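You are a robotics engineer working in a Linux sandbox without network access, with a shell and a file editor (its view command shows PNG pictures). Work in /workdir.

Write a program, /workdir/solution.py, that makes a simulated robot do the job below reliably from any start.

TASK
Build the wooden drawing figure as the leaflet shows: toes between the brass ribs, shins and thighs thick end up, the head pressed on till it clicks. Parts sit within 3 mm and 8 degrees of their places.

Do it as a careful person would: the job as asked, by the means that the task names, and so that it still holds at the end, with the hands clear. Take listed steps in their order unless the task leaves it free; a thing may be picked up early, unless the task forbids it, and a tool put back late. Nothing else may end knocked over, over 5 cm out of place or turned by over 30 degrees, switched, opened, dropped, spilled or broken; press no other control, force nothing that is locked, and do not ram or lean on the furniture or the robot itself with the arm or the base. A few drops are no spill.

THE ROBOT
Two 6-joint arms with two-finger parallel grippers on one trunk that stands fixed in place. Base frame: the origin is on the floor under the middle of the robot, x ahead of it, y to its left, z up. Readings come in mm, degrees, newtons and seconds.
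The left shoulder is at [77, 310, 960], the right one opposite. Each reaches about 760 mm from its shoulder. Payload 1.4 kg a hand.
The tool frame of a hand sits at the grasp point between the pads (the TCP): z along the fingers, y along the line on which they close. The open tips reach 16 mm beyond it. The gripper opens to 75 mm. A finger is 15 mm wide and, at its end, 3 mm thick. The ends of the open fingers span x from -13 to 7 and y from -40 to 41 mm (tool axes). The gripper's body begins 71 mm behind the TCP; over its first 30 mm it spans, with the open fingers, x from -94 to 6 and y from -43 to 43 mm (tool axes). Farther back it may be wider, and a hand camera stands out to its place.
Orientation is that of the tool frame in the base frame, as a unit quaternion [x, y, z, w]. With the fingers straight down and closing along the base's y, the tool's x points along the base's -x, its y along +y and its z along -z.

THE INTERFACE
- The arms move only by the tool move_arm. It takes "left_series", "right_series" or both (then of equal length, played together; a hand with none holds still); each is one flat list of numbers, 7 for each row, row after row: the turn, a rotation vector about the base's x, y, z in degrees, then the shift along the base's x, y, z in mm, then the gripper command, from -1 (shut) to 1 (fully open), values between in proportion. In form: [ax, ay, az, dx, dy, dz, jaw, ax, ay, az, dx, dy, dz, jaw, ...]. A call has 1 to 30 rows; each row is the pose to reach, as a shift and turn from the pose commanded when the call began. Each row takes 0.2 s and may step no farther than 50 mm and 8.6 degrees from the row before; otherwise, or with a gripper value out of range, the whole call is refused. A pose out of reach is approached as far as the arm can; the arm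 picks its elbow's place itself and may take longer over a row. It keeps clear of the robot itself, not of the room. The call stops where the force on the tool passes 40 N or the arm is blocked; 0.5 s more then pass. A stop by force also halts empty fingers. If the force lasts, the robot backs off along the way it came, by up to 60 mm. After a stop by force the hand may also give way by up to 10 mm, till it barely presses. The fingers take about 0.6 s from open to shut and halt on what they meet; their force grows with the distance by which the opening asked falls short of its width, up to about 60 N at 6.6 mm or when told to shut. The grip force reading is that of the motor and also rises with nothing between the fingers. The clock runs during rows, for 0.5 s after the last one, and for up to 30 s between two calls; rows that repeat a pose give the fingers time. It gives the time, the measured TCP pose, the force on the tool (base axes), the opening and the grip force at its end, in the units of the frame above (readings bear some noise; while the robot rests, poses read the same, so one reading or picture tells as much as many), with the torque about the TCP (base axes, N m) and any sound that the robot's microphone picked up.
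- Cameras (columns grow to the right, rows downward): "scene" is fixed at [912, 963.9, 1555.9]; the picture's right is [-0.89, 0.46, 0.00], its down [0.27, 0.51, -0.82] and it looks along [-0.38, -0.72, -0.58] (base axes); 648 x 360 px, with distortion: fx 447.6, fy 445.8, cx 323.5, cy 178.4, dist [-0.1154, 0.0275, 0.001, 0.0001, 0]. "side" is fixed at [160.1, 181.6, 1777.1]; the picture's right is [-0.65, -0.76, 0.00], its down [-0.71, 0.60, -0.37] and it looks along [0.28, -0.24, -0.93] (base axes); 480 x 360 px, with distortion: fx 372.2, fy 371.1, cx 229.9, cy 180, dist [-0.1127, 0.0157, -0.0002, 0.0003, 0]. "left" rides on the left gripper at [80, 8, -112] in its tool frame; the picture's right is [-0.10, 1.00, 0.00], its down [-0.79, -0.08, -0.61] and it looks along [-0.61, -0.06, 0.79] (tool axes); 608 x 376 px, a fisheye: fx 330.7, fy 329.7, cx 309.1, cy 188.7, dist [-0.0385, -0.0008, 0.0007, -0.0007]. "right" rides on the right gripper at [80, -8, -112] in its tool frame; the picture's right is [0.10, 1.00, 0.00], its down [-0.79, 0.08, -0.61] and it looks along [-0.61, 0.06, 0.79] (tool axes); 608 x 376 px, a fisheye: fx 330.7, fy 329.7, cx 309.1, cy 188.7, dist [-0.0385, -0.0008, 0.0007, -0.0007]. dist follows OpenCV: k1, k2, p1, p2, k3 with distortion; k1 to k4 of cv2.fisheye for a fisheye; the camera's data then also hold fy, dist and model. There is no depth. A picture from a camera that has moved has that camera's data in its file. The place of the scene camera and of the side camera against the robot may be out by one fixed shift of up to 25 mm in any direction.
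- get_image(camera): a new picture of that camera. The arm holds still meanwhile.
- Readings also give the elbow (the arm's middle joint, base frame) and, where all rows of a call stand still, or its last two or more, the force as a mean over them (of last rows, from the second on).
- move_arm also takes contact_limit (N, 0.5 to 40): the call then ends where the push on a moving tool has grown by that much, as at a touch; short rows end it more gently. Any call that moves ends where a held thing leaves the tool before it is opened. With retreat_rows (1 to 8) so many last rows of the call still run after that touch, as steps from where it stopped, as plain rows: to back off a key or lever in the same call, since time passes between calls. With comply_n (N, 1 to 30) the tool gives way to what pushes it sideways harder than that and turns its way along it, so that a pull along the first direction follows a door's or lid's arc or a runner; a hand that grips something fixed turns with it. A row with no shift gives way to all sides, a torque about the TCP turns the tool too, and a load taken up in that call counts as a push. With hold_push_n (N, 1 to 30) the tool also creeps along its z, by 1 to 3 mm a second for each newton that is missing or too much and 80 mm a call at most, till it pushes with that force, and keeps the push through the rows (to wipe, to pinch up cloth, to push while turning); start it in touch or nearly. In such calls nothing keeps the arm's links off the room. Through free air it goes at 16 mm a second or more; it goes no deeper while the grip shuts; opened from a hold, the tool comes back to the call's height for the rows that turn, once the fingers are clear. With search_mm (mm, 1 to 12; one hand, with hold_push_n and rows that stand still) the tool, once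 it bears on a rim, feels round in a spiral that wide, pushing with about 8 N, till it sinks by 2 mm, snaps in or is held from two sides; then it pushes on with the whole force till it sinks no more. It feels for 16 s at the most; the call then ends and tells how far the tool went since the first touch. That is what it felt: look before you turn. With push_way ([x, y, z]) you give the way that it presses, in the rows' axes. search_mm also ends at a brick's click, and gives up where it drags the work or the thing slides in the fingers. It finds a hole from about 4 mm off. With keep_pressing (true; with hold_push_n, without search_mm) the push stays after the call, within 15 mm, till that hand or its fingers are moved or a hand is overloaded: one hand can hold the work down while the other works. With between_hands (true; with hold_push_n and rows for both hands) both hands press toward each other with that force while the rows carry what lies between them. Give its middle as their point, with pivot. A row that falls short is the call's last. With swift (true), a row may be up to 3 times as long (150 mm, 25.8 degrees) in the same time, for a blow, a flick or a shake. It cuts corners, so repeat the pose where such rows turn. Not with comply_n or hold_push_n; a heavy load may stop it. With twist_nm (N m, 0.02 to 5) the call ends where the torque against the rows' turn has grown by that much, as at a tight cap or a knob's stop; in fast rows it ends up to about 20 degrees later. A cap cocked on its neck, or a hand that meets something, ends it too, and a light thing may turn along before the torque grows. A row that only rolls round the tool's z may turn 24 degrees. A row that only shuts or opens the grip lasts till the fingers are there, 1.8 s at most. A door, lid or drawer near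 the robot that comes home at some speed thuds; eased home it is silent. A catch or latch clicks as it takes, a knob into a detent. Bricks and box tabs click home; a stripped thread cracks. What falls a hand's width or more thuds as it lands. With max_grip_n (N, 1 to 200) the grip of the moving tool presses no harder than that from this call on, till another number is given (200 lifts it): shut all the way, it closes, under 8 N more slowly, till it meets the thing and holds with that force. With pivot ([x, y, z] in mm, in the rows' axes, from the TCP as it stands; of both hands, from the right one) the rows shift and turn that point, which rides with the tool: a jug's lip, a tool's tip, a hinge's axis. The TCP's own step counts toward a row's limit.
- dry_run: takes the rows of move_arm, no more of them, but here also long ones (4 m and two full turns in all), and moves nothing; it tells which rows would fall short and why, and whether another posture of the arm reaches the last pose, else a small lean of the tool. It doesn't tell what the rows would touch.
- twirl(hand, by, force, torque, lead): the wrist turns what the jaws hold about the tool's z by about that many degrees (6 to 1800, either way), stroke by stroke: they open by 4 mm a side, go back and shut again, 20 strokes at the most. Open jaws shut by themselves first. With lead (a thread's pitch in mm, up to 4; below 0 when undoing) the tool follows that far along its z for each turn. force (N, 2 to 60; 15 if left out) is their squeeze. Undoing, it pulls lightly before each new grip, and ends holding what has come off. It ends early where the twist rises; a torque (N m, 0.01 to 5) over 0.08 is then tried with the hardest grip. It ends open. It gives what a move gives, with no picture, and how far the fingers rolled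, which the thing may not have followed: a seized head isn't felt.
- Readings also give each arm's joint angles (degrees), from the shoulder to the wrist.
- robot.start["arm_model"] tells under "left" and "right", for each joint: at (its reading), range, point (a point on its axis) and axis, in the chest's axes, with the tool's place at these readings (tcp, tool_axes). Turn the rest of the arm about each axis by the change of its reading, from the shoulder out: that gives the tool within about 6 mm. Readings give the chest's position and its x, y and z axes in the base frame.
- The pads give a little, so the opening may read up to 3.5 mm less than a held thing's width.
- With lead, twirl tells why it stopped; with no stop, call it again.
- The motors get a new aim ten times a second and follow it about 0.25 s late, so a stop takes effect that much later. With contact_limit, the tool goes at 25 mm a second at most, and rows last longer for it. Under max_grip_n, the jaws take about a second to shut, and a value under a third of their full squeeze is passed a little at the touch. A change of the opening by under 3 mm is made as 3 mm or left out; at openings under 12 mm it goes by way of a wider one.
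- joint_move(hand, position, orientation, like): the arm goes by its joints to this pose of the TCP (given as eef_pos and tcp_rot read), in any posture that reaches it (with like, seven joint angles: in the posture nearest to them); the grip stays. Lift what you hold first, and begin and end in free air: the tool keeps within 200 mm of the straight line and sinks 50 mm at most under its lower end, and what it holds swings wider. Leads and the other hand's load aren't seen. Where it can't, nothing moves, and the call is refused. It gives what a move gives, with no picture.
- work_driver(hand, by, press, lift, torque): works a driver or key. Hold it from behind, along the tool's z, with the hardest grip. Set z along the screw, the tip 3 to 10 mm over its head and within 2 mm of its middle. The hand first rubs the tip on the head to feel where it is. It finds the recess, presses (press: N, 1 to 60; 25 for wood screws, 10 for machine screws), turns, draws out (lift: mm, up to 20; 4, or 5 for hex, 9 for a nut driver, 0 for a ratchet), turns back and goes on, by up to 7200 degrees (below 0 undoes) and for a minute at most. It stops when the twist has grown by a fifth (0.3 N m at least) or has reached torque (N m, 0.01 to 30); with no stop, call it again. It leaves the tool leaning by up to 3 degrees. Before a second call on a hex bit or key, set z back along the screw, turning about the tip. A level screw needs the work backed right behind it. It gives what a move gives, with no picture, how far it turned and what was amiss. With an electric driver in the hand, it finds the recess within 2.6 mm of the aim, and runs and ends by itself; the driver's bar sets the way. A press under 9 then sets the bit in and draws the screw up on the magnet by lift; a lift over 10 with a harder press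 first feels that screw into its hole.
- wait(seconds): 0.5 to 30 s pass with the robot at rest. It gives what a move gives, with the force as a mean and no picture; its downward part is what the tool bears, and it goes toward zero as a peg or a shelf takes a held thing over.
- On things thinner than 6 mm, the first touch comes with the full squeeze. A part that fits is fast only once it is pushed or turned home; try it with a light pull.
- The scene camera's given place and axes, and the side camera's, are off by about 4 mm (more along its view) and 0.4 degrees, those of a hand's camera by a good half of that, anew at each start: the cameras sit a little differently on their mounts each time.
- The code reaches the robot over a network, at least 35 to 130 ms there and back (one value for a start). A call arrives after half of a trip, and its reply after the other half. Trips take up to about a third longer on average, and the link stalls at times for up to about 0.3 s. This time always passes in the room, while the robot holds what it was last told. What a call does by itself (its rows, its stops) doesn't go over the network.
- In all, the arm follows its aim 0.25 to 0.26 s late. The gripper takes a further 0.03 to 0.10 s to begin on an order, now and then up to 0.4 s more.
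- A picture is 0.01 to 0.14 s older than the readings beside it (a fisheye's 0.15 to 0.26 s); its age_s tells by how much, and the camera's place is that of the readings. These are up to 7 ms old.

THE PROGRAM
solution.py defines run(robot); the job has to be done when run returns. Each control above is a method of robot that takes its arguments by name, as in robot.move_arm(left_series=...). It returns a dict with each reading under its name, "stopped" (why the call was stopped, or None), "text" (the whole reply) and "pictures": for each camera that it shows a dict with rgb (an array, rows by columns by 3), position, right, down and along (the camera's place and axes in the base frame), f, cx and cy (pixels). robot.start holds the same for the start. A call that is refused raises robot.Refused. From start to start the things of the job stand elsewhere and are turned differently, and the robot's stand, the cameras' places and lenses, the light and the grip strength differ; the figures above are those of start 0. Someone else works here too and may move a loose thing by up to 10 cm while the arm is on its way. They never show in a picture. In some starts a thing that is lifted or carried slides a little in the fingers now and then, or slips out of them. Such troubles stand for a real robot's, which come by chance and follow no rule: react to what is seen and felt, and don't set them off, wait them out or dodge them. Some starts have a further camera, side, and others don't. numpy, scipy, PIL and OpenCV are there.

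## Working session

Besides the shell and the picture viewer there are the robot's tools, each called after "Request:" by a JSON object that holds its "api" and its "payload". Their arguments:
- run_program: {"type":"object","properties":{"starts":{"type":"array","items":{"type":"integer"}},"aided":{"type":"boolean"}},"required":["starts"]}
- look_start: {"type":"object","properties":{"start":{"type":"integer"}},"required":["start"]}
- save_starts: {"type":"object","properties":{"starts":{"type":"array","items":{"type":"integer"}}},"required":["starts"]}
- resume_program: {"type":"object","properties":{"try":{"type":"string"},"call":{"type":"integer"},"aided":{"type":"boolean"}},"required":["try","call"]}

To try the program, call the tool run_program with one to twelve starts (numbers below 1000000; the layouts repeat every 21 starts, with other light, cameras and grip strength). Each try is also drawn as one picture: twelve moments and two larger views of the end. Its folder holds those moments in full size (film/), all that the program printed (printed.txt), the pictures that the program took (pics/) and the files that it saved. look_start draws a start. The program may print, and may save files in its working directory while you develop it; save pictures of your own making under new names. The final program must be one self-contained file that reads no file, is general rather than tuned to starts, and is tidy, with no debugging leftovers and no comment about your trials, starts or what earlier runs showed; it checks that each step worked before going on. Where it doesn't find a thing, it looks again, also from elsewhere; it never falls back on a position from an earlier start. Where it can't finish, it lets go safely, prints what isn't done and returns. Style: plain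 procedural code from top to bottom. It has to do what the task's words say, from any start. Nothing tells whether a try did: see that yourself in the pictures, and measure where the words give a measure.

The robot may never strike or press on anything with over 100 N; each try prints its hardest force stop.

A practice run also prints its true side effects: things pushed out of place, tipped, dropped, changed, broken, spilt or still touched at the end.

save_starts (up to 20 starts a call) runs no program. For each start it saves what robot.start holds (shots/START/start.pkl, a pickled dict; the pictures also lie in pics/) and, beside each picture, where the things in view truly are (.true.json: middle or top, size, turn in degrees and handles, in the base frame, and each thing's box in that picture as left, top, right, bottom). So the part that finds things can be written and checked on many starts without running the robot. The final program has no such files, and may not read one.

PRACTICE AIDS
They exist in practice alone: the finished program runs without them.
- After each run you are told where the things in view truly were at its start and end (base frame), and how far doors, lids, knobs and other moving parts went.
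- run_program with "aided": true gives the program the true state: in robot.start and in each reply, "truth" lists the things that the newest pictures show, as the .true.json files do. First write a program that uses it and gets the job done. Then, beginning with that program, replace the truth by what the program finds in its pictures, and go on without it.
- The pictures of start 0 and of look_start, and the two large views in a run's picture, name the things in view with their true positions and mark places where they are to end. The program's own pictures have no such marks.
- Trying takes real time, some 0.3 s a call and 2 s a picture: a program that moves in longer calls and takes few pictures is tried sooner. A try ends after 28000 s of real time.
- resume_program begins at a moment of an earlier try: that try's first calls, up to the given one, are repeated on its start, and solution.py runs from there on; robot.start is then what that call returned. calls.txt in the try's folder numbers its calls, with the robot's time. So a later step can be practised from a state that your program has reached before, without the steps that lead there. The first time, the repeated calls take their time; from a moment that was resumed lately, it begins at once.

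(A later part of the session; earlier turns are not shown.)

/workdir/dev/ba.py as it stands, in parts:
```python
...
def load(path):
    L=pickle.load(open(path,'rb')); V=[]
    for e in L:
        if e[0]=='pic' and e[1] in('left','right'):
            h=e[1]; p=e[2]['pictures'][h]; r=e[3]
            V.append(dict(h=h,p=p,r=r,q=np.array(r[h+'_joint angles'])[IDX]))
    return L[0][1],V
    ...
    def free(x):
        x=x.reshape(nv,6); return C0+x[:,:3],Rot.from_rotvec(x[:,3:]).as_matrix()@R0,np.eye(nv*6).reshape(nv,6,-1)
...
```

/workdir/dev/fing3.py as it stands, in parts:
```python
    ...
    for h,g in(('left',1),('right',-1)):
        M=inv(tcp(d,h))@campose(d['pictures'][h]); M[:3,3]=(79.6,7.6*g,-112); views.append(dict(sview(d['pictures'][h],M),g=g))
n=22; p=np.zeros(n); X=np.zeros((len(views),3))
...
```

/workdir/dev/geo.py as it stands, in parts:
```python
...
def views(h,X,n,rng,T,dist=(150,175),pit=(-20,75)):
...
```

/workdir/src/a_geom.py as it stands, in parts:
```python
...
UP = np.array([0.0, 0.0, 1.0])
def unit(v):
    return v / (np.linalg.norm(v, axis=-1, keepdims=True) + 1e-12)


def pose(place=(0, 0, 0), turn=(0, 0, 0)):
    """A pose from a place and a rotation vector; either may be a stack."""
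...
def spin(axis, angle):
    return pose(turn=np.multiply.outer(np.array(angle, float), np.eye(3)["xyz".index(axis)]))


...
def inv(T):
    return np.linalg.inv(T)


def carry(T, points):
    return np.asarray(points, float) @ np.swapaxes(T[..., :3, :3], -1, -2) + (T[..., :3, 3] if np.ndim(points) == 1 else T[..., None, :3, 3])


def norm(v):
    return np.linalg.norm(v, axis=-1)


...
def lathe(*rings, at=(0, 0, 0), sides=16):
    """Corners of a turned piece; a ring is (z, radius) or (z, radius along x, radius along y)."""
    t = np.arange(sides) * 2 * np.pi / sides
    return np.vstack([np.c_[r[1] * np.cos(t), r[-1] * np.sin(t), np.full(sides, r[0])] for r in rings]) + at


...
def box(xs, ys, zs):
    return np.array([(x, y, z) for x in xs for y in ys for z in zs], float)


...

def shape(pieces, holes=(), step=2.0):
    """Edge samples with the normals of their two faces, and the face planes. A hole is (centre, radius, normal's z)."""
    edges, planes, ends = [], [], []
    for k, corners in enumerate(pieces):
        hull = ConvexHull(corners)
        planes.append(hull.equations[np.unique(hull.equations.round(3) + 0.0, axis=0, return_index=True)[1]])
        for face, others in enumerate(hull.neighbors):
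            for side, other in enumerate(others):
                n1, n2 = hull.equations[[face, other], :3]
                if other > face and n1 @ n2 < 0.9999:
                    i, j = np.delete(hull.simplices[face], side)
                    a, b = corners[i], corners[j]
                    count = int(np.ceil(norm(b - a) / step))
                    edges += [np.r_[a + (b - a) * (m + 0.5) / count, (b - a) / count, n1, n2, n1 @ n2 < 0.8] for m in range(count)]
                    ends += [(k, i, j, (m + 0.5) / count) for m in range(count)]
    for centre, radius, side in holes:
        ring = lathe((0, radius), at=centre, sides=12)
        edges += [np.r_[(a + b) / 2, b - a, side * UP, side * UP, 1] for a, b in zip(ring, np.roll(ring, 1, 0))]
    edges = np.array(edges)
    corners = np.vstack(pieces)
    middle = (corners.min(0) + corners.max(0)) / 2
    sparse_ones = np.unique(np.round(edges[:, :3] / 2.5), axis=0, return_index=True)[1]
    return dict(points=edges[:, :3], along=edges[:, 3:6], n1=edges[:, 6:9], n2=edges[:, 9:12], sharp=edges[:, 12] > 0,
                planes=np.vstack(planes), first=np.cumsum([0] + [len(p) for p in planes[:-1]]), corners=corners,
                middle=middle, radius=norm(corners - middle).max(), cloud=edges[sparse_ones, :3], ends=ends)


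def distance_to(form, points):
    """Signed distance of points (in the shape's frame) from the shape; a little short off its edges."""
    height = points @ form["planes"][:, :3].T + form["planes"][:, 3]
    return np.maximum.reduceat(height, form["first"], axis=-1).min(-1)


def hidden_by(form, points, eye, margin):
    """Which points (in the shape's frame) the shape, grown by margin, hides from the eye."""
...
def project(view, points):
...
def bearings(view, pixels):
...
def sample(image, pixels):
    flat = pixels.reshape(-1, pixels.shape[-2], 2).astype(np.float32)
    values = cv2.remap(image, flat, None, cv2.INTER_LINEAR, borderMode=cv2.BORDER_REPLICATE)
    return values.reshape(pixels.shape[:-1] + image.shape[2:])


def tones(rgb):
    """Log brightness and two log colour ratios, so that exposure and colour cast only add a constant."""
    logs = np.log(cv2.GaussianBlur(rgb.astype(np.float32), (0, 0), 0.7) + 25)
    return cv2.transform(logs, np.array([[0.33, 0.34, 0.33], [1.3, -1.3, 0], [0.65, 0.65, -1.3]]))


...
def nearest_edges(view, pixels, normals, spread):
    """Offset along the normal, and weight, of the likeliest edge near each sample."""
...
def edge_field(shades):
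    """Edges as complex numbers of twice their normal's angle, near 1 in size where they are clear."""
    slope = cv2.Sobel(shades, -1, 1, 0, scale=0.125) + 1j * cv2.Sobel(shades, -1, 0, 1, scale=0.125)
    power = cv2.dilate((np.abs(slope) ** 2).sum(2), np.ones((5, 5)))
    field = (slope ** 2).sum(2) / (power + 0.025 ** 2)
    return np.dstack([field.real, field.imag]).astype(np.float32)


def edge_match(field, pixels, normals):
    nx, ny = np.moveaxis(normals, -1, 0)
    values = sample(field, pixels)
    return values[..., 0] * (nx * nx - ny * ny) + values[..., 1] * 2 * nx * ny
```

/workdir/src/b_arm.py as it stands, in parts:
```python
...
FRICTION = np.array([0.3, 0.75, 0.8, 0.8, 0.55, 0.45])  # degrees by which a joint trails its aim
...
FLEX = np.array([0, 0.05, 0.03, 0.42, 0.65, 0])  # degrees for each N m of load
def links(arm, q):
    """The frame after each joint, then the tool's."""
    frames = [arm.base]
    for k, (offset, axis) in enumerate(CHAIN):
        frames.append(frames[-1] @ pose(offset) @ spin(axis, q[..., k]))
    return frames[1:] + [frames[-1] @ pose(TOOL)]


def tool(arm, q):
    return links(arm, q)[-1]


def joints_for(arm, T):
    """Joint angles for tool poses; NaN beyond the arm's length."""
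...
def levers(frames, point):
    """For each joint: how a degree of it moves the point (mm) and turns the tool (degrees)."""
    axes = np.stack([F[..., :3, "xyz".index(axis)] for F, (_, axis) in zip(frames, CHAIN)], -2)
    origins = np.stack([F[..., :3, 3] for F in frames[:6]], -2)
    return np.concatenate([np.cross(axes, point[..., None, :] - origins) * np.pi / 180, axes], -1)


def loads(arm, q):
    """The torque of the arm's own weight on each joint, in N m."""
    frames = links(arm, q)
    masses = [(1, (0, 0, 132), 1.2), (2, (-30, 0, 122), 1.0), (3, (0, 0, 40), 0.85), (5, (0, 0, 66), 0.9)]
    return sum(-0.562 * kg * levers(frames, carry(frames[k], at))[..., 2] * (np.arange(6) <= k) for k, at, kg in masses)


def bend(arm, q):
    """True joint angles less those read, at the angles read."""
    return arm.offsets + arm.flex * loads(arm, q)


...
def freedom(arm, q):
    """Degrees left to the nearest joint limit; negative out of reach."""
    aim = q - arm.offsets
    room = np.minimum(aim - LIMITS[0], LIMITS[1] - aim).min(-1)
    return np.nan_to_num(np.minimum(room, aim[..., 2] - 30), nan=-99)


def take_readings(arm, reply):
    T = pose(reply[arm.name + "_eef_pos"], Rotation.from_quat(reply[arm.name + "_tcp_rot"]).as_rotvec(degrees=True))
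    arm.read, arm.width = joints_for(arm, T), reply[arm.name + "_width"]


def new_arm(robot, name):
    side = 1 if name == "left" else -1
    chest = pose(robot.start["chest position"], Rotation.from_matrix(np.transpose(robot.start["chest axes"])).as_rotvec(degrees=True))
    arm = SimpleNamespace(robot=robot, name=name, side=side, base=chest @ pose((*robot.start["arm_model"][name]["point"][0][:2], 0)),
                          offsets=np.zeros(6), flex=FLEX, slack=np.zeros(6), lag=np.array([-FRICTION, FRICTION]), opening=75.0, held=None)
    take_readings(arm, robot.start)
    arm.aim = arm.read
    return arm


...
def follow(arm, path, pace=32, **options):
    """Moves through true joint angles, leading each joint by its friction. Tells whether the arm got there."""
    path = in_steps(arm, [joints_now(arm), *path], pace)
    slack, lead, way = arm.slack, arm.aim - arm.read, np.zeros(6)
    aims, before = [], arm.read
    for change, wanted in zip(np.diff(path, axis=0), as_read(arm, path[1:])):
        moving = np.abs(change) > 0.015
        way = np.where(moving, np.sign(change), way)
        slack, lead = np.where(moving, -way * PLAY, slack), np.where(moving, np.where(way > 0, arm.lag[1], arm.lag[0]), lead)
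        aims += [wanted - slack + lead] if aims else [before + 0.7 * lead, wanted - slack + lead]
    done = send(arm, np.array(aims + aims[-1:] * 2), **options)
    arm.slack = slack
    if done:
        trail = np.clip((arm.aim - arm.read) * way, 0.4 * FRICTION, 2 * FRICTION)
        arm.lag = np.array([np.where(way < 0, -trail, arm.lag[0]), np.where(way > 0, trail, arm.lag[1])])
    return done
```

```bash
cd /workdir && python3 - <<'EOF'
s=open('src/a_geom.py').read()
a=s.index('def shape('); b=s.index('def distance_to')
s=s[:a]+'''def circle(radius, z, x=0, sides=12):
    return lathe((z, radius), at=(x, 0, 0), sides=sides)


def shape(pieces, holes=(), step=2.0):
    """The faces' planes, and samples along the edges with the normals of their two faces. A hole is (ring, normal's z)."""
    edges, planes = [], []
    for corners in pieces:
        hull = ConvexHull(corners)
        planes.append(hull.equations[np.unique(hull.equations.round(3) + 0.0, axis=0, return_index=True)[1]])
        for face, side in np.argwhere(hull.neighbors > np.arange(len(hull.neighbors))[:, None]):
            n1, n2 = hull.equations[[face, hull.neighbors[face, side]], :3]
            a, b = corners[np.delete(hull.simplices[face], side)]
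            count = int(np.ceil(norm(b - a) / step)) if n1 @ n2 < 0.9999 else 0
            edges += [np.r_[a + (b - a) * (k + 0.5) / count, (b - a) / count, n1, n2] for k in range(count)]
    corners = np.vstack(pieces)
    middle = (corners.min(0) + corners.max(0)) / 2
    form = SimpleNamespace(planes=np.vstack(planes), first=np.cumsum([0] + [len(p) for p in planes[:-1]]), corners=corners,
                           middle=middle, radius=norm(corners - middle).max())
    edges = np.array(edges)
    form.cloud = edges[np.unique(np.round(edges[:, :3] / (1.3 * step)), axis=0, return_index=True)[1], :3]
    for n1, n2 in ((slice(6, 9), slice(9, 12)), (slice(9, 12), slice(6, 9))):
        beside = edges[:, :3] + 0.1 * edges[:, n1] - 0.4 * unit(edges[:, n2] - edges[:, n1] * (edges[:, n1] * edges[:, n2]).sum(1)[:, None])
        edges = edges[distance_to(form, beside) > 0]
    sharp = list((edges[:, 6:9] * edges[:, 9:12]).sum(1) < 0.6)
    for ring, side in holes:
        edges = np.vstack([edges] + [np.r_[(a + b) / 2, b - a, side * UP, side * UP] for a, b in zip(ring, np.roll(ring, 1, 0))])
        sharp += [True] * len(ring)
    form.points, form.along, form.n1, form.n2, form.sharp = *np.split(edges, 4, axis=1), np.array(sharp)
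    return form


'''+s[b:]
import re
s=re.sub(r'(form|other)\["(\w+)"\]',r'\1.\2',s); s=re.sub(r'view\["(\w+)"\]',r'view.\1',s)
open('src/a_geom.py','w').write(s)
s=open('src/b_arm.py').read()
s=s.replace('''        trail = np.clip((arm.aim - arm.read) * way, 0.4 * FRICTION, 2 * FRICTION)
        arm.lag = np.array([np.where(way < 0, -trail, arm.lag[0]), np.where(way > 0, trail, arm.lag[1])])
''','''        trail = way * np.clip((arm.aim - arm.read) * way, 0.3 * FRICTION, 2 * FRICTION)
        arm.lag = arm.lag + 0.5 * (trail - arm.lag) * [way < 0, way > 0]
''').replace("opening=75.0, held=None)","opening=75.0, held=None,\n                          mount=camera_mount(side))").replace("def new_arm(",'''def camera_mount(side):
    T = np.eye(4)
    T[:3, :3] = Rotation.from_matrix([[-0.0974 * side, -0.7871, -0.6091], [0.9952, -0.077 * side, -0.0596 * side], [0, -0.612, 0.7908]]).as_matrix()
    T[:3, 3] = 79.6, 7.6 * side, -112
    return T


def new_arm(''')
open('src/b_arm.py','w').write(s)
EOF
cat > src/c_survey.py <<'EOF'


# ---------------------------------------------------------------- the hand's shape, pictures and self-calibration

def finger(side):
    stations = [box(xs, (0, side * thick), [z]) for z, xs, thick in [(16.5, (-3.5, 6), 2.6), (0, (-16, 6), 6), (-25, (-36, 6), 13.5), (-60, (-92, 8), 25)]]
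    return shape([np.vstack(stations[:3]), np.vstack(stations[2:])], step=3)


FINGERS = {side: finger(side) for side in (-1, 1)}
PALM = shape([box((-100, 9), (-48, 48), (-90, -58)), lathe((-190, 32), (-90, 32), at=(-44, 0, 0), sides=8)], step=6)
CAMERA = shape([box((70, 98), (-22, 22), (-134, -100)), box((-15, 70), (-15, 15), (-132, -113))], step=6)
FINGER_RIM = np.array([(-34.9, 0, -28.7), (-22.7, 0, -8.7), (-11.4, 0, 7.3), (-3.7, 0, 14.8), (4.7, 0.3, 16),
                       (5.7, 2.6, 17), (5.7, 5.3, 3.3), (5.7, 7.2, -8.7), (5.7, 13.5, -24.7)])


def hand_solids(T, opening):
    return [(FINGERS[side], T @ pose((0, side * opening / 2, 0))) for side in (-1, 1)] + [(PALM, T)]


def photograph(arm):
    take_readings(arm, arm.robot.wait(seconds=0.5))
    picture = arm.robot.get_image(camera=arm.name)["pictures"][arm.name]
    T = tool(arm, arm.read)
    T[:3, :3] = Rotation.from_matrix(np.transpose([picture[k] for k in ("right", "down", "along")])).as_matrix() @ camera_mount(arm.side)[:3, :3].T
    shades = tones(picture["rgb"])
    view = SimpleNamespace(arm=arm, read=joints_for(arm, T), slack=arm.slack, width=arm.width, rgb=picture["rgb"], tones=shades, edges=edge_field(shades),
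                           f=np.array([picture["f"], picture["fy"]]), centre=np.array([picture["cx"], picture["cy"]]), dist=picture["dist"])
    place_view(view)
    return view


def place_view(view, jitter=0):
    view.joints = view.read + bend(view.arm, view.read) + view.slack + jitter
    view.hand = tool(view.arm, view.joints)
    view.T = view.hand @ view.arm.mount


def open_pixels(view, margin=3):
    """The mask of the pixels that the camera's own hand leaves free."""
    height, width = view.rgb.shape[:2]
    pixels = np.stack(np.meshgrid(np.arange(1.5, width, 4), np.arange(1.5, height, 4)), -1)
    far = carry(view.arm.mount, 400 * bearings(view, pixels).reshape(-1, 3))
    hidden = (norm(pixels - view.centre) > 325).ravel()
    for form, T in hand_solids(np.eye(4), view.width):
        hidden |= hidden_by(form, carry(inv(T), far), carry(inv(T), view.arm.mount[:3, 3]), margin)
    return cv2.resize(np.uint8(~hidden).reshape(pixels.shape[:2]), (width, height), interpolation=cv2.INTER_NEAREST)


def find_mount(arm, views):
    """Shifts the camera on the hand till the fingers' outline lies where its pictures show it."""
    lens = SimpleNamespace(T=arm.mount, f=views[0].f, centre=views[0].centre, dist=views[0].dist)
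    rim = np.vstack([np.linspace(a, b, 7)[1:-1] for a, b in zip(FINGER_RIM, FINGER_RIM[1:])]) + (0, views[0].width / 2, 0)
    rim, along = [np.vstack([v, v * (1, -1, 1)]) for v in (rim, np.repeat(unit(np.diff(FINGER_RIM, axis=0)), 5, 0))]
    normals = unit((project(lens, rim + along) - project(lens, rim))[:, ::-1] * (1, -1))
    shifts = lattice(*[np.arange(-12, 12.1, 0.75)] * 3)
    field = blurred(np.mean([view.edges for view in views], 0), 1.5)
    shift = shifts[edge_match(field, project(lens, rim + shifts[:, None]), normals).sum(1).argmax()]
    for spread in (2, 1.5, 1, 1):
        offsets, weights = np.median([nearest_edges(view, project(lens, rim + shift), normals, spread) for view in views], 0)
        rates = pixel_rates(lens, rim + shift, normals)
        shift = shift + np.linalg.solve(rates.T * weights @ rates, rates.T * weights @ offsets)
    arm.mount = pose(-shift) @ arm.mount


def matches(a, b):
    likeness = a.marks @ b.marks.T
    i, j = np.arange(len(likeness)), likeness.argmax(1)
    second, best = np.sqrt(2.00001 - 2 * np.partition(likeness, -2, axis=1)[:, -2:]).T
    across = unit(np.cross(b.T[:3, 3] - a.T[:3, 3], a.rays @ a.T[:3, :3].T))
    good = (likeness.argmax(0)[j] == i) & (best < 0.8 * second) & (np.abs((across * (b.rays[j] @ b.T[:3, :3].T)).sum(1)) < 0.2)
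    i, j = i[good], j[good]
    agreed = cv2.findEssentialMat(a.rays[i, :2] / a.rays[i, 2:], b.rays[j, :2] / b.rays[j, 2:], np.eye(3), cv2.RANSAC, 0.99, 0.004)[1] if len(i) > 15 else None
    return np.c_[i, j][agreed.ravel() > 0] if agreed is not None and agreed.sum() >= 15 else np.zeros((0, 2), int)


def landmarks(views):
    """Features seen in three views or more. For each sighting: the view, the landmark and the ray."""
    for view in views:
        spots, marks = cv2.SIFT_create(contrastThreshold=0.015).detectAndCompute(cv2.cvtColor(view.rgb, cv2.COLOR_RGB2GRAY), open_pixels(view, 6))
        view.marks, view.rays = np.sqrt(marks / marks.sum(1, keepdims=True)), bearings(view, np.array([spot.pt for spot in spots]) - 0.25)
    first = np.cumsum([0] + [len(view.rays) for view in views])
    pairs = np.vstack([matches(a, b) + first[[m, n]] for m, a in enumerate(views) for n, b in enumerate(views[:m]) if a.T[:3, 2] @ b.T[:3, 2] > 0.5])
    track = sparse.csgraph.connected_components(sparse.coo_matrix((np.ones(len(pairs)), pairs.T), shape=(first[-1],) * 2), directed=False)[1]
    seen_in = np.repeat(np.arange(len(views)), np.diff(first))
    count = np.bincount(track)
    good = ((count >= 3) & (count == np.bincount(np.unique(np.c_[track, seen_in], axis=0)[:, 0])))[track]
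    return seen_in[good], np.unique(track[good], return_inverse=True)[1], np.vstack([view.rays for view in views])[good]


def blocks(values, columns):
    return sparse.bsr_matrix((values, columns, np.arange(len(values) + 1))).tocsr()


def summed(values, groups):
    total = np.zeros((groups.max() + 1,) + values.shape[1:])
    np.add.at(total, groups, values)
    return total


def calibrate(arms, views):
    """Bundle adjustment of the joints' offsets and flex and the cameras' aim. Gives the landmarks' places."""
    for arm in arms:
        find_mount(arm, [view for view in views if view.arm is arm])
    seen_in, mark, rays = landmarks(views)
    mounts = [arm.mount for arm in arms]
    spread = np.r_[np.tile(np.r_[1, 1, 3, 3, 3, 3, 0.3 * FLEX + 1e-4, 0.25, 0.25, 0.25], 2), np.full(6 * len(views), 0.05)]
    x, places = np.zeros(len(spread)), None
    for turn in range(20):
        for arm, mount, own in zip(arms, mounts, x[:30].reshape(2, 15)):
            arm.offsets, arm.flex, arm.mount = own[:6], FLEX + own[6:12], pose(turn=own[12:]) @ mount
        rates = np.zeros((len(views), 6, len(x)))
        for k, view in enumerate(views):
            place_view(view, x[30 + 6 * k:36 + 6 * k])
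            twists, axes = levers(links(view.arm, view.joints), view.T[:3, 3]), view.hand[:3, :3].T
            swings = np.c_[np.cross(axes, view.T[:3, 3] - view.hand[:3, 3]) * np.pi / 180, axes]
            own = 15 * (view.arm is arms[1])
            rates[k, :, own:own + 15] = np.vstack([twists, twists * loads(view.arm, view.read)[:, None], swings]).T
            rates[k, :, 30 + 6 * k:36 + 6 * k] = twists.T
        rates = rates.reshape(-1, len(x))
        cameras = np.array([view.T for view in views])[seen_in]
        eyes, seen = cameras[:, :3, 3], (cameras[:, :3, :3] @ rays[..., None])[..., 0]
        if places is None:
            across = 1.0001 * np.eye(3) - seen[:, :, None] * seen[:, None]
            places = np.linalg.solve(summed(across, mark), summed(across @ (eyes + 1000 * seen)[..., None], mark))[..., 0]
        way, far = unit(places[mark] - eyes), norm(places[mark] - eyes)
        errors = norm(way - seen) * views[0].f[0]
        weights = 800 / np.hypot(1, errors / max(0.7, 25 * 0.65 ** turn))
        by_place = (np.eye(3) - way[:, :, None] * way[:, None]) * (weights / far)[:, None, None]
        by_camera = np.concatenate([-by_place, np.cross(np.eye(3), seen[:, None]) * np.radians(weights)[:, None, None]], 2)
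        A, B, misfit = blocks(by_place, mark), blocks(by_camera, seen_in), ((way - seen) * weights[:, None]).ravel()
        slack = blocks(np.linalg.inv(summed(by_place @ by_place + np.eye(3) * 10 / far[:, None, None] ** 2, mark)), np.arange(len(places)))
        B.resize(A.shape[0], len(rates))
        shared = B.T @ A @ slack
        normal = rates.T @ (B.T @ B - shared @ (A.T @ B)).toarray() @ rates + np.diag(spread ** -2)
        change = -np.linalg.solve(normal, rates.T @ (B.T @ misfit - shared @ (A.T @ misfit)) + x / spread ** 2)
        x = x + change
        places = places - (slack @ (A.T @ (misfit + B @ (rates @ change)))).reshape(-1, 3)
    return places[summed(errors < 1.5, mark) >= 3], np.median(errors)
EOF
cat >> src/a_geom.py <<'EOF'


def pixel_rates(view, points, normals):
    """Pixels along each normal for a millimetre of shift along x, y and z."""
    return ((project(view, points + 0.01 * np.eye(3)[:, None]) - project(view, points)) * normals).sum(-1).T / 0.01


def blurred(image, sigma):
    return cv2.GaussianBlur(image, (0, 0), sigma)


def lattice(*axes):
    return np.stack(np.meshgrid(*axes, indexing="ij"), -1).reshape(-1, len(axes))
EOF
cat > dev/pick_survey.py <<'EOF'
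import sys,pickle,os; os.system('cat src/a_geom.py src/b_arm.py src/c_survey.py > /tmp/m.py'); sys.path.insert(0,'/tmp')
from m import *
np.set_printoptions(precision=2,suppress=True,linewidth=200)
r=SimpleNamespace(start=pickle.load(open('shots/0/start.pkl','rb'))); arm=new_arm(r,'left'); p=r.start['pictures']['left']
v=SimpleNamespace(arm=arm,width=75,rgb=p['rgb'],f=np.array([p['f'],p['fy']]),centre=np.array([p['cx'],p['cy']]),dist=p['dist'])
M=open_pixels(v); cv2.imwrite('pics/a.png',p['rgb'][...,::-1]//2+M[...,None]*100)
rng=np.random.default_rng(0); G=lattice(np.arange(250,721,35.),np.arange(-560,661,35.),[745.]); wt=np.where((G[:,0]<640)&(G[:,1]>-530)&(G[:,1]<500),1,.3)
C=[]
n=60000; P=np.c_[rng.uniform(180,520,n),rng.uniform(-20,600,n),rng.uniform(965,1010,n)]
T=pose(P)@spin('z',rng.uniform(-130,130,n))@spin('y',180-rng.uniform(-25,50,n))@spin('x',rng.normal(0,10,n)); Q=np.round(joints_for(arm,T)); Q=Q[freedom(arm,Q)>4]; Q=Q[np.abs(Q[:,4])<50][:5000]; T=tool(arm,Q)
pts=np.vstack([f.corners@np.eye(3)+t[:3,3] for f,t in hand_solids(np.eye(4),75)+[(CAMERA,np.eye(4))]]); W=carry(T,pts); ok=(W[...,2].min(1)>943)&(W[...,0].max(1)<600)&(W[...,1].min(1)>-120)&(W[...,0].min(1)>60); Q=Q[ok];T=T[ok]; print(len(Q))
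def info(Tc,G):
    v.T=Tc; uv=project(v,G); vis=sample(M,uv[None])[0].astype(bool)&(uv>10).all(1)&(uv<(598,366)).all(1); d=G-Tc[:3,3]; u=unit(d)
    return (np.eye(3)-u[:,:,None]*u[:,None])*(vis*(330/norm(d))**3)[:,None,None],vis
S=np.diag([1,-1,1.]); I=[];VI=[]
for t in T:
    a,va=info(t@arm.mount,G); b,vb=info(t@arm.mount,G@S); I.append((a+S@b@S).astype(np.float32)); VI.append(va*1+vb)
I=np.array(I); VI=np.array(VI)
def calib(k):
    J=levers(links(arm,Q[k]),(T[k]@arm.mount)[:3,3]).T*np.array([1,1,1,6,6,6])[:,None]; c=(T[k]@arm.mount)[:3,3]-(450,0,730)
    E=np.eye(6); E[:3,3:]=np.cross(np.eye(3),c).T*np.pi/180; E[3:,3:]*=6; J=np.c_[J,E]; return J.T@J
K=np.array([calib(k) for k in range(len(Q))])
def cost(F,Kk):
    a,b,c,d,e,f=F[...,0,0]+.1,F[...,1,1]+.1,F[...,2,2]+.1,F[...,0,1],F[...,0,2],F[...,1,2]; det=a*b*c+2*d*e*f-a*f*f-b*e*e-c*d*d
    return ((a*b+b*c+a*c-d*d-e*e-f*f)/det)@wt/wt.sum()+1.5*np.sqrt(np.trace(np.linalg.inv(Kk+np.diag([.3]*6+[.01]*3+[1]*3))[...,1:6,1:6],axis1=-1,axis2=-2))
sel=[]
for it in range(14*3):
    if len(sel)==14: sel.pop(0)
    c=cost(I[sel].sum(0)+I,K[sel].sum(0)+K); sel.append(c.argmin())
print(c.min(),np.sqrt(np.diag(np.linalg.inv(K[sel].sum(0)+np.diag([.3]*6+[.01]*3+[1]*3))))); print(VI[sel].sum(0).reshape(14,-1))
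home=np.array([50,0,100,70,0,0.]); print(tool(arm,home)[:3,3]); QQ=np.vstack([home,Q[sel]])
low=lambda a,b:carry(tool(arm,np.linspace(a,b,12)),pts)[...,2].min()
D=np.array([[np.abs(a-b).max()*.5+np.abs(a-b)[:3].sum()+20*max(0,940-low(a,b)) for b in QQ] for a in QQ]); best=None
for tr in range(300):
    o=[0]+list(rng.permutation(np.arange(1,15)))+[0]; imp=True
    while imp:
        imp=False
        for i in range(1,14):
            for j in range(i+1,15):
                if D[o[i-1],o[j]]+D[o[i],o[j+1]]<D[o[i-1],o[i]]+D[o[j],o[j+1]]-1e-6: o[i:j+1]=o[i:j+1][::-1]; imp=True
    c=sum(D[a,b] for a,b in zip(o,o[1:]))
    if best is None or c<best[0]: best=(c,o)
o=best[1]
for a,b in zip(o,o[1:]): print(QQ[b],tool(arm,QQ[b])[:3,3],tool(arm,QQ[b])[:3,2],low(QQ[a],QQ[b]).round())
print([tuple(int(x) for x in QQ[b]) for b in o[1:-1]])
EOF
time python3 dev/pick_survey.py
```

```text
4701
2.0029913917326243 [0.7  0.11 0.28 0.28 0.07 0.08 3.7  4.79 1.33 0.06 0.08 0.7 ]
[[10 13 13 12 13 13 14 13 14 16 16 16 16 17 15 15 16 15 15 17 16 16 16 16 14 13 14 13 13 12 13 13 10  9  7]
 [11 12 12 12 13 14 17 16 16 17 18 17 17 17 16 15 16 15 16 17 17 17 18 17 16 16 17 14 13 12 12 12 11  9  7]
 [ 8 12 13 13 15 16 16 18 18 19 19 18 17 17 16 16 14 16 16 17 17 18 19 19 18 18 16 16 15 13 13 12  8  7  7]
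 [10 13 16 16 16 16 17 17 19 19 19 18 18 17 17 16 16 16 17 17 18 18 19 19 19 17 17 16 16 16 16 13 10  8  7]
 [14 16 16 17 16 16 17 17 18 18 19 18 18 17 18 17 16 17 18 17 18 18 19 18 18 17 17 16 16 17 16 16 14 10 11]
 [15 16 17 16 17 18 16 18 17 17 19 18 17 18 18 16 14 16 18 18 17 18 19 17 17 18 16 18 17 16 17 16 15 12 10]
 [15 16 17 17 17 17 17 16 17 17 19 19 19 18 17 13 14 13 17 18 19 19 19 17 17 16 17 17 17 17 17 16 15 12 11]
 [16 17 18 17 17 18 18 19 17 18 20 20 18 17 18 14 14 14 18 17 18 20 20 18 17 19 18 18 17 17 18 17 16 12 11]
 [17 17 18 19 18 18 18 17 16 17 18 18 17 17 17 17 16 17 17 17 17 18 18 17 16 17 18 18 18 19 18 17 17 13 12]
 [17 19 18 18 18 18 18 16 17 18 18 17 18 18 17 17 16 17 17 18 18 17 18 18 17 16 18 18 18 18 18 19 17 14 14]
 [18 19 19 18 18 18 17 17 16 17 18 18 17 17 18 17 18 17 18 17 17 18 18 17 16 17 17 18 18 18 19 19 18 17 14]
 [18 19 17 18 18 18 17 16 15 16 16 16 16 14 16 16 18 16 16 14 16 16 16 16 15 16 17 18 18 18 17 19 18 17 16]
 [17 17 16 16 17 17 16 14 14 14 16 16 15 15 15 14 14 14 15 15 15 16 16 14 14 14 16 17 17 16 16 17 17 18 16]
 [15 16 16 15 14 15 14 14 15 13 14 15 14 15 12 11 10 11 12 15 14 15 14 13 15 14 14 15 14 15 16 16 15 16 15]]
[233.77 506.76 996.65]
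[ 34.   6. 104.  54.  34.  61.] [377.83 440.63 965.25] [ 0.5  -0.34 -0.8 ] 947.0
[-5.  9. 98. 52. 13. 12.] [414.4  240.3  969.16] [ 0.33 -0.25 -0.91] 944.0
[-21.  13. 101.  37.  42.  52.] [412.97  72.97 966.44] [ 0.1  -0.75 -0.65] 941.0
[-33.   9. 109.  14.   8.   9.] [432.32  38.63 966.33] [ 0.54 -0.52 -0.66] 942.0
[-32. -34. 130.  63.  -2. -23.] [198.76 199.84 973.98] [ 0.32 -0.16 -0.93] 950.0
[-26. -16. 121.  64.   1. -24.] [235.81 191.06 965.49] [ 0.16 -0.1  -0.98] 945.0
[-25.  12. 102.  66. -24. 101.] [405.76 256.69 965.41] [ 0.17  0.37 -0.91] 940.0
[-35.  44.  40.  74.  11.  49.] [474.3   10.85 998.89] [ 0.19 -0.37 -0.91] 946.0
[-24.  48.  37.  79.  -1.   7.] [501.12 112.46 975.25] [ 0.26 -0.1  -0.96] 956.0
[-17.  43.  39.  82.  10.  50.] [ 514.79  165.34 1004.99] [ 0.21 -0.25 -0.95] 956.0
[19. 44. 40. 83. -2. 66.] [496.21 498.55 998.87] [ 0.2   0.11 -0.97] 974.0
[ 26.  36.  53.  76.   6. 101.] [ 489.6   537.72 1004.81] [ 0.28  0.02 -0.96] 974.0
[63.  9. 97. 79. 34. 83.] [241.16 530.31 976.32] [ 0.47 -0.32 -0.83] 953.0
[60.  8. 96. 78. 16. 62.] [207.41 538.04 977.07] [ 0.22 -0.17 -0.96] 950.0
[ 50.   0. 100.  70.   0.   0.] [233.77 506.76 996.65] [ 0.11  0.13 -0.98] 953.0
[(34, 6, 104, 54, 34, 61), (-5, 9, 98, 52, 13, 12), (-21, 13, 101, 37, 42, 52), (-33, 9, 109, 14, 8, 9), (-32, -34, 130, 63, -2, -23), (-26, -16, 121, 64, 1, -24), (-25, 12, 102, 66, -24, 101), (-35, 44, 40, 74, 11, 49), (-24, 48, 37, 79, -1, 7), (-17, 43, 39, 82, 10, 50), (19, 44, 40, 83, -2, 66), (26, 36, 53, 76, 6, 101), (63, 9, 97, 79, 34, 83), (60, 8, 96, 78, 16, 62)]
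real	0m5.662s
user	0m8.626s
sys	0m0.307s
```

View /workdir/pics/a.png

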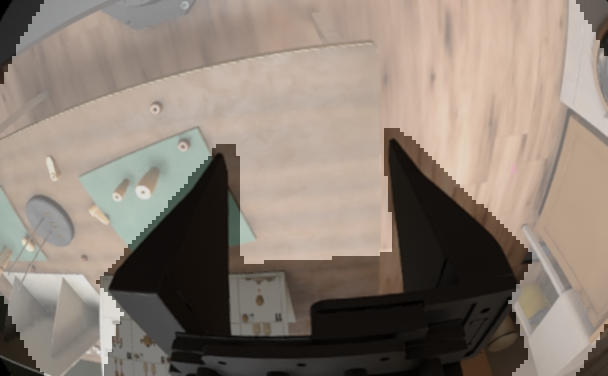

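```bash
cd /workdir && df -h . | tail -1 && cat >> src/c_survey.py <<'EOF'


HOME = np.array([50, 0, 100, 70, 0, 0.0])
SURVEY = np.array([(34, 6, 104, 54, 34, 61), (-5, 9, 98, 52, 13, 12), (-21, 13, 101, 37, 42, 52), (-33, 9, 109, 14, 8, 9),
                   (-32, -34, 130, 63, -2, -23), (-26, -16, 121, 64, 1, -24), (-25, 11, 102, 66, -24, 101), (-35, 44, 40, 74, 11, 49),
                   (-24, 48, 37, 79, -1, 7), (-17, 43, 39, 82, 10, 50), (19, 44, 40, 83, -2, 66), (26, 36, 53, 76, 6, 101),
                   (63, 9, 97, 79, 34, 83), (60, 8, 96, 78, 16, 62)])


def for_side(arm, q):
    """A posture of the left arm, mirrored for the right one."""
    return q * np.array([arm.side, 1, 1, 1, arm.side, arm.side])


def survey(arms):
    """Pictures of the whole table from well above it, with both hands."""
    views = []
    for arm in arms:
        follow(arm, [for_side(arm, HOME)])
    for arm in arms:
        for q in SURVEY:
            follow(arm, [for_side(arm, q)])
            views.append(photograph(arm))
        follow(arm, [for_side(arm, HOME)])
    return views
EOF
cat > dev/tap.py <<'EOF'


import pickle as _pickle, time as _time, traceback as _tb
np.set_printoptions(precision=2, suppress=True, linewidth=200)
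class _Tap:
    def __init__(s, r):
        s.r = r; s.start = r.start; s.Refused = r.Refused; s.log = [('start', {}, s.slim(r.start))]
    def slim(s, r):
        return {**r, 'pictures': {c: {k: v for k, v in p.items() if k != 'rgb'} for c, p in r.get('pictures', {}).items()}}
    def __getattr__(s, name):
        def call(**k):
            try: r = getattr(s.r, name)(**k)
            except s.Refused as e:
                s.log.append((name, k, str(e))); raise
            s.log.append((name, k, s.slim(r))); return r
        return call
_run = run
def run(robot):
    global TAP
    TAP = _Tap(robot); t = _time.time()
    try: _run(TAP)
    except Exception: print(_tb.format_exc())
    _pickle.dump(TAP.log, open('log.pkl', 'wb')); print('real %.0f cpu %.0f' % (_time.time() - t, _time.process_time()))
EOF
cat > /tmp/r.py <<'EOF'
def run(robot):
    arms=[new_arm(robot,n) for n in('left','right')]
    views=survey(arms)
EOF
cat src/a_geom.py src/b_arm.py src/c_survey.py /tmp/r.py dev/tap.py > solution.py
```

```text
/dev/vda        252G  2.6G   79G   4% /
```

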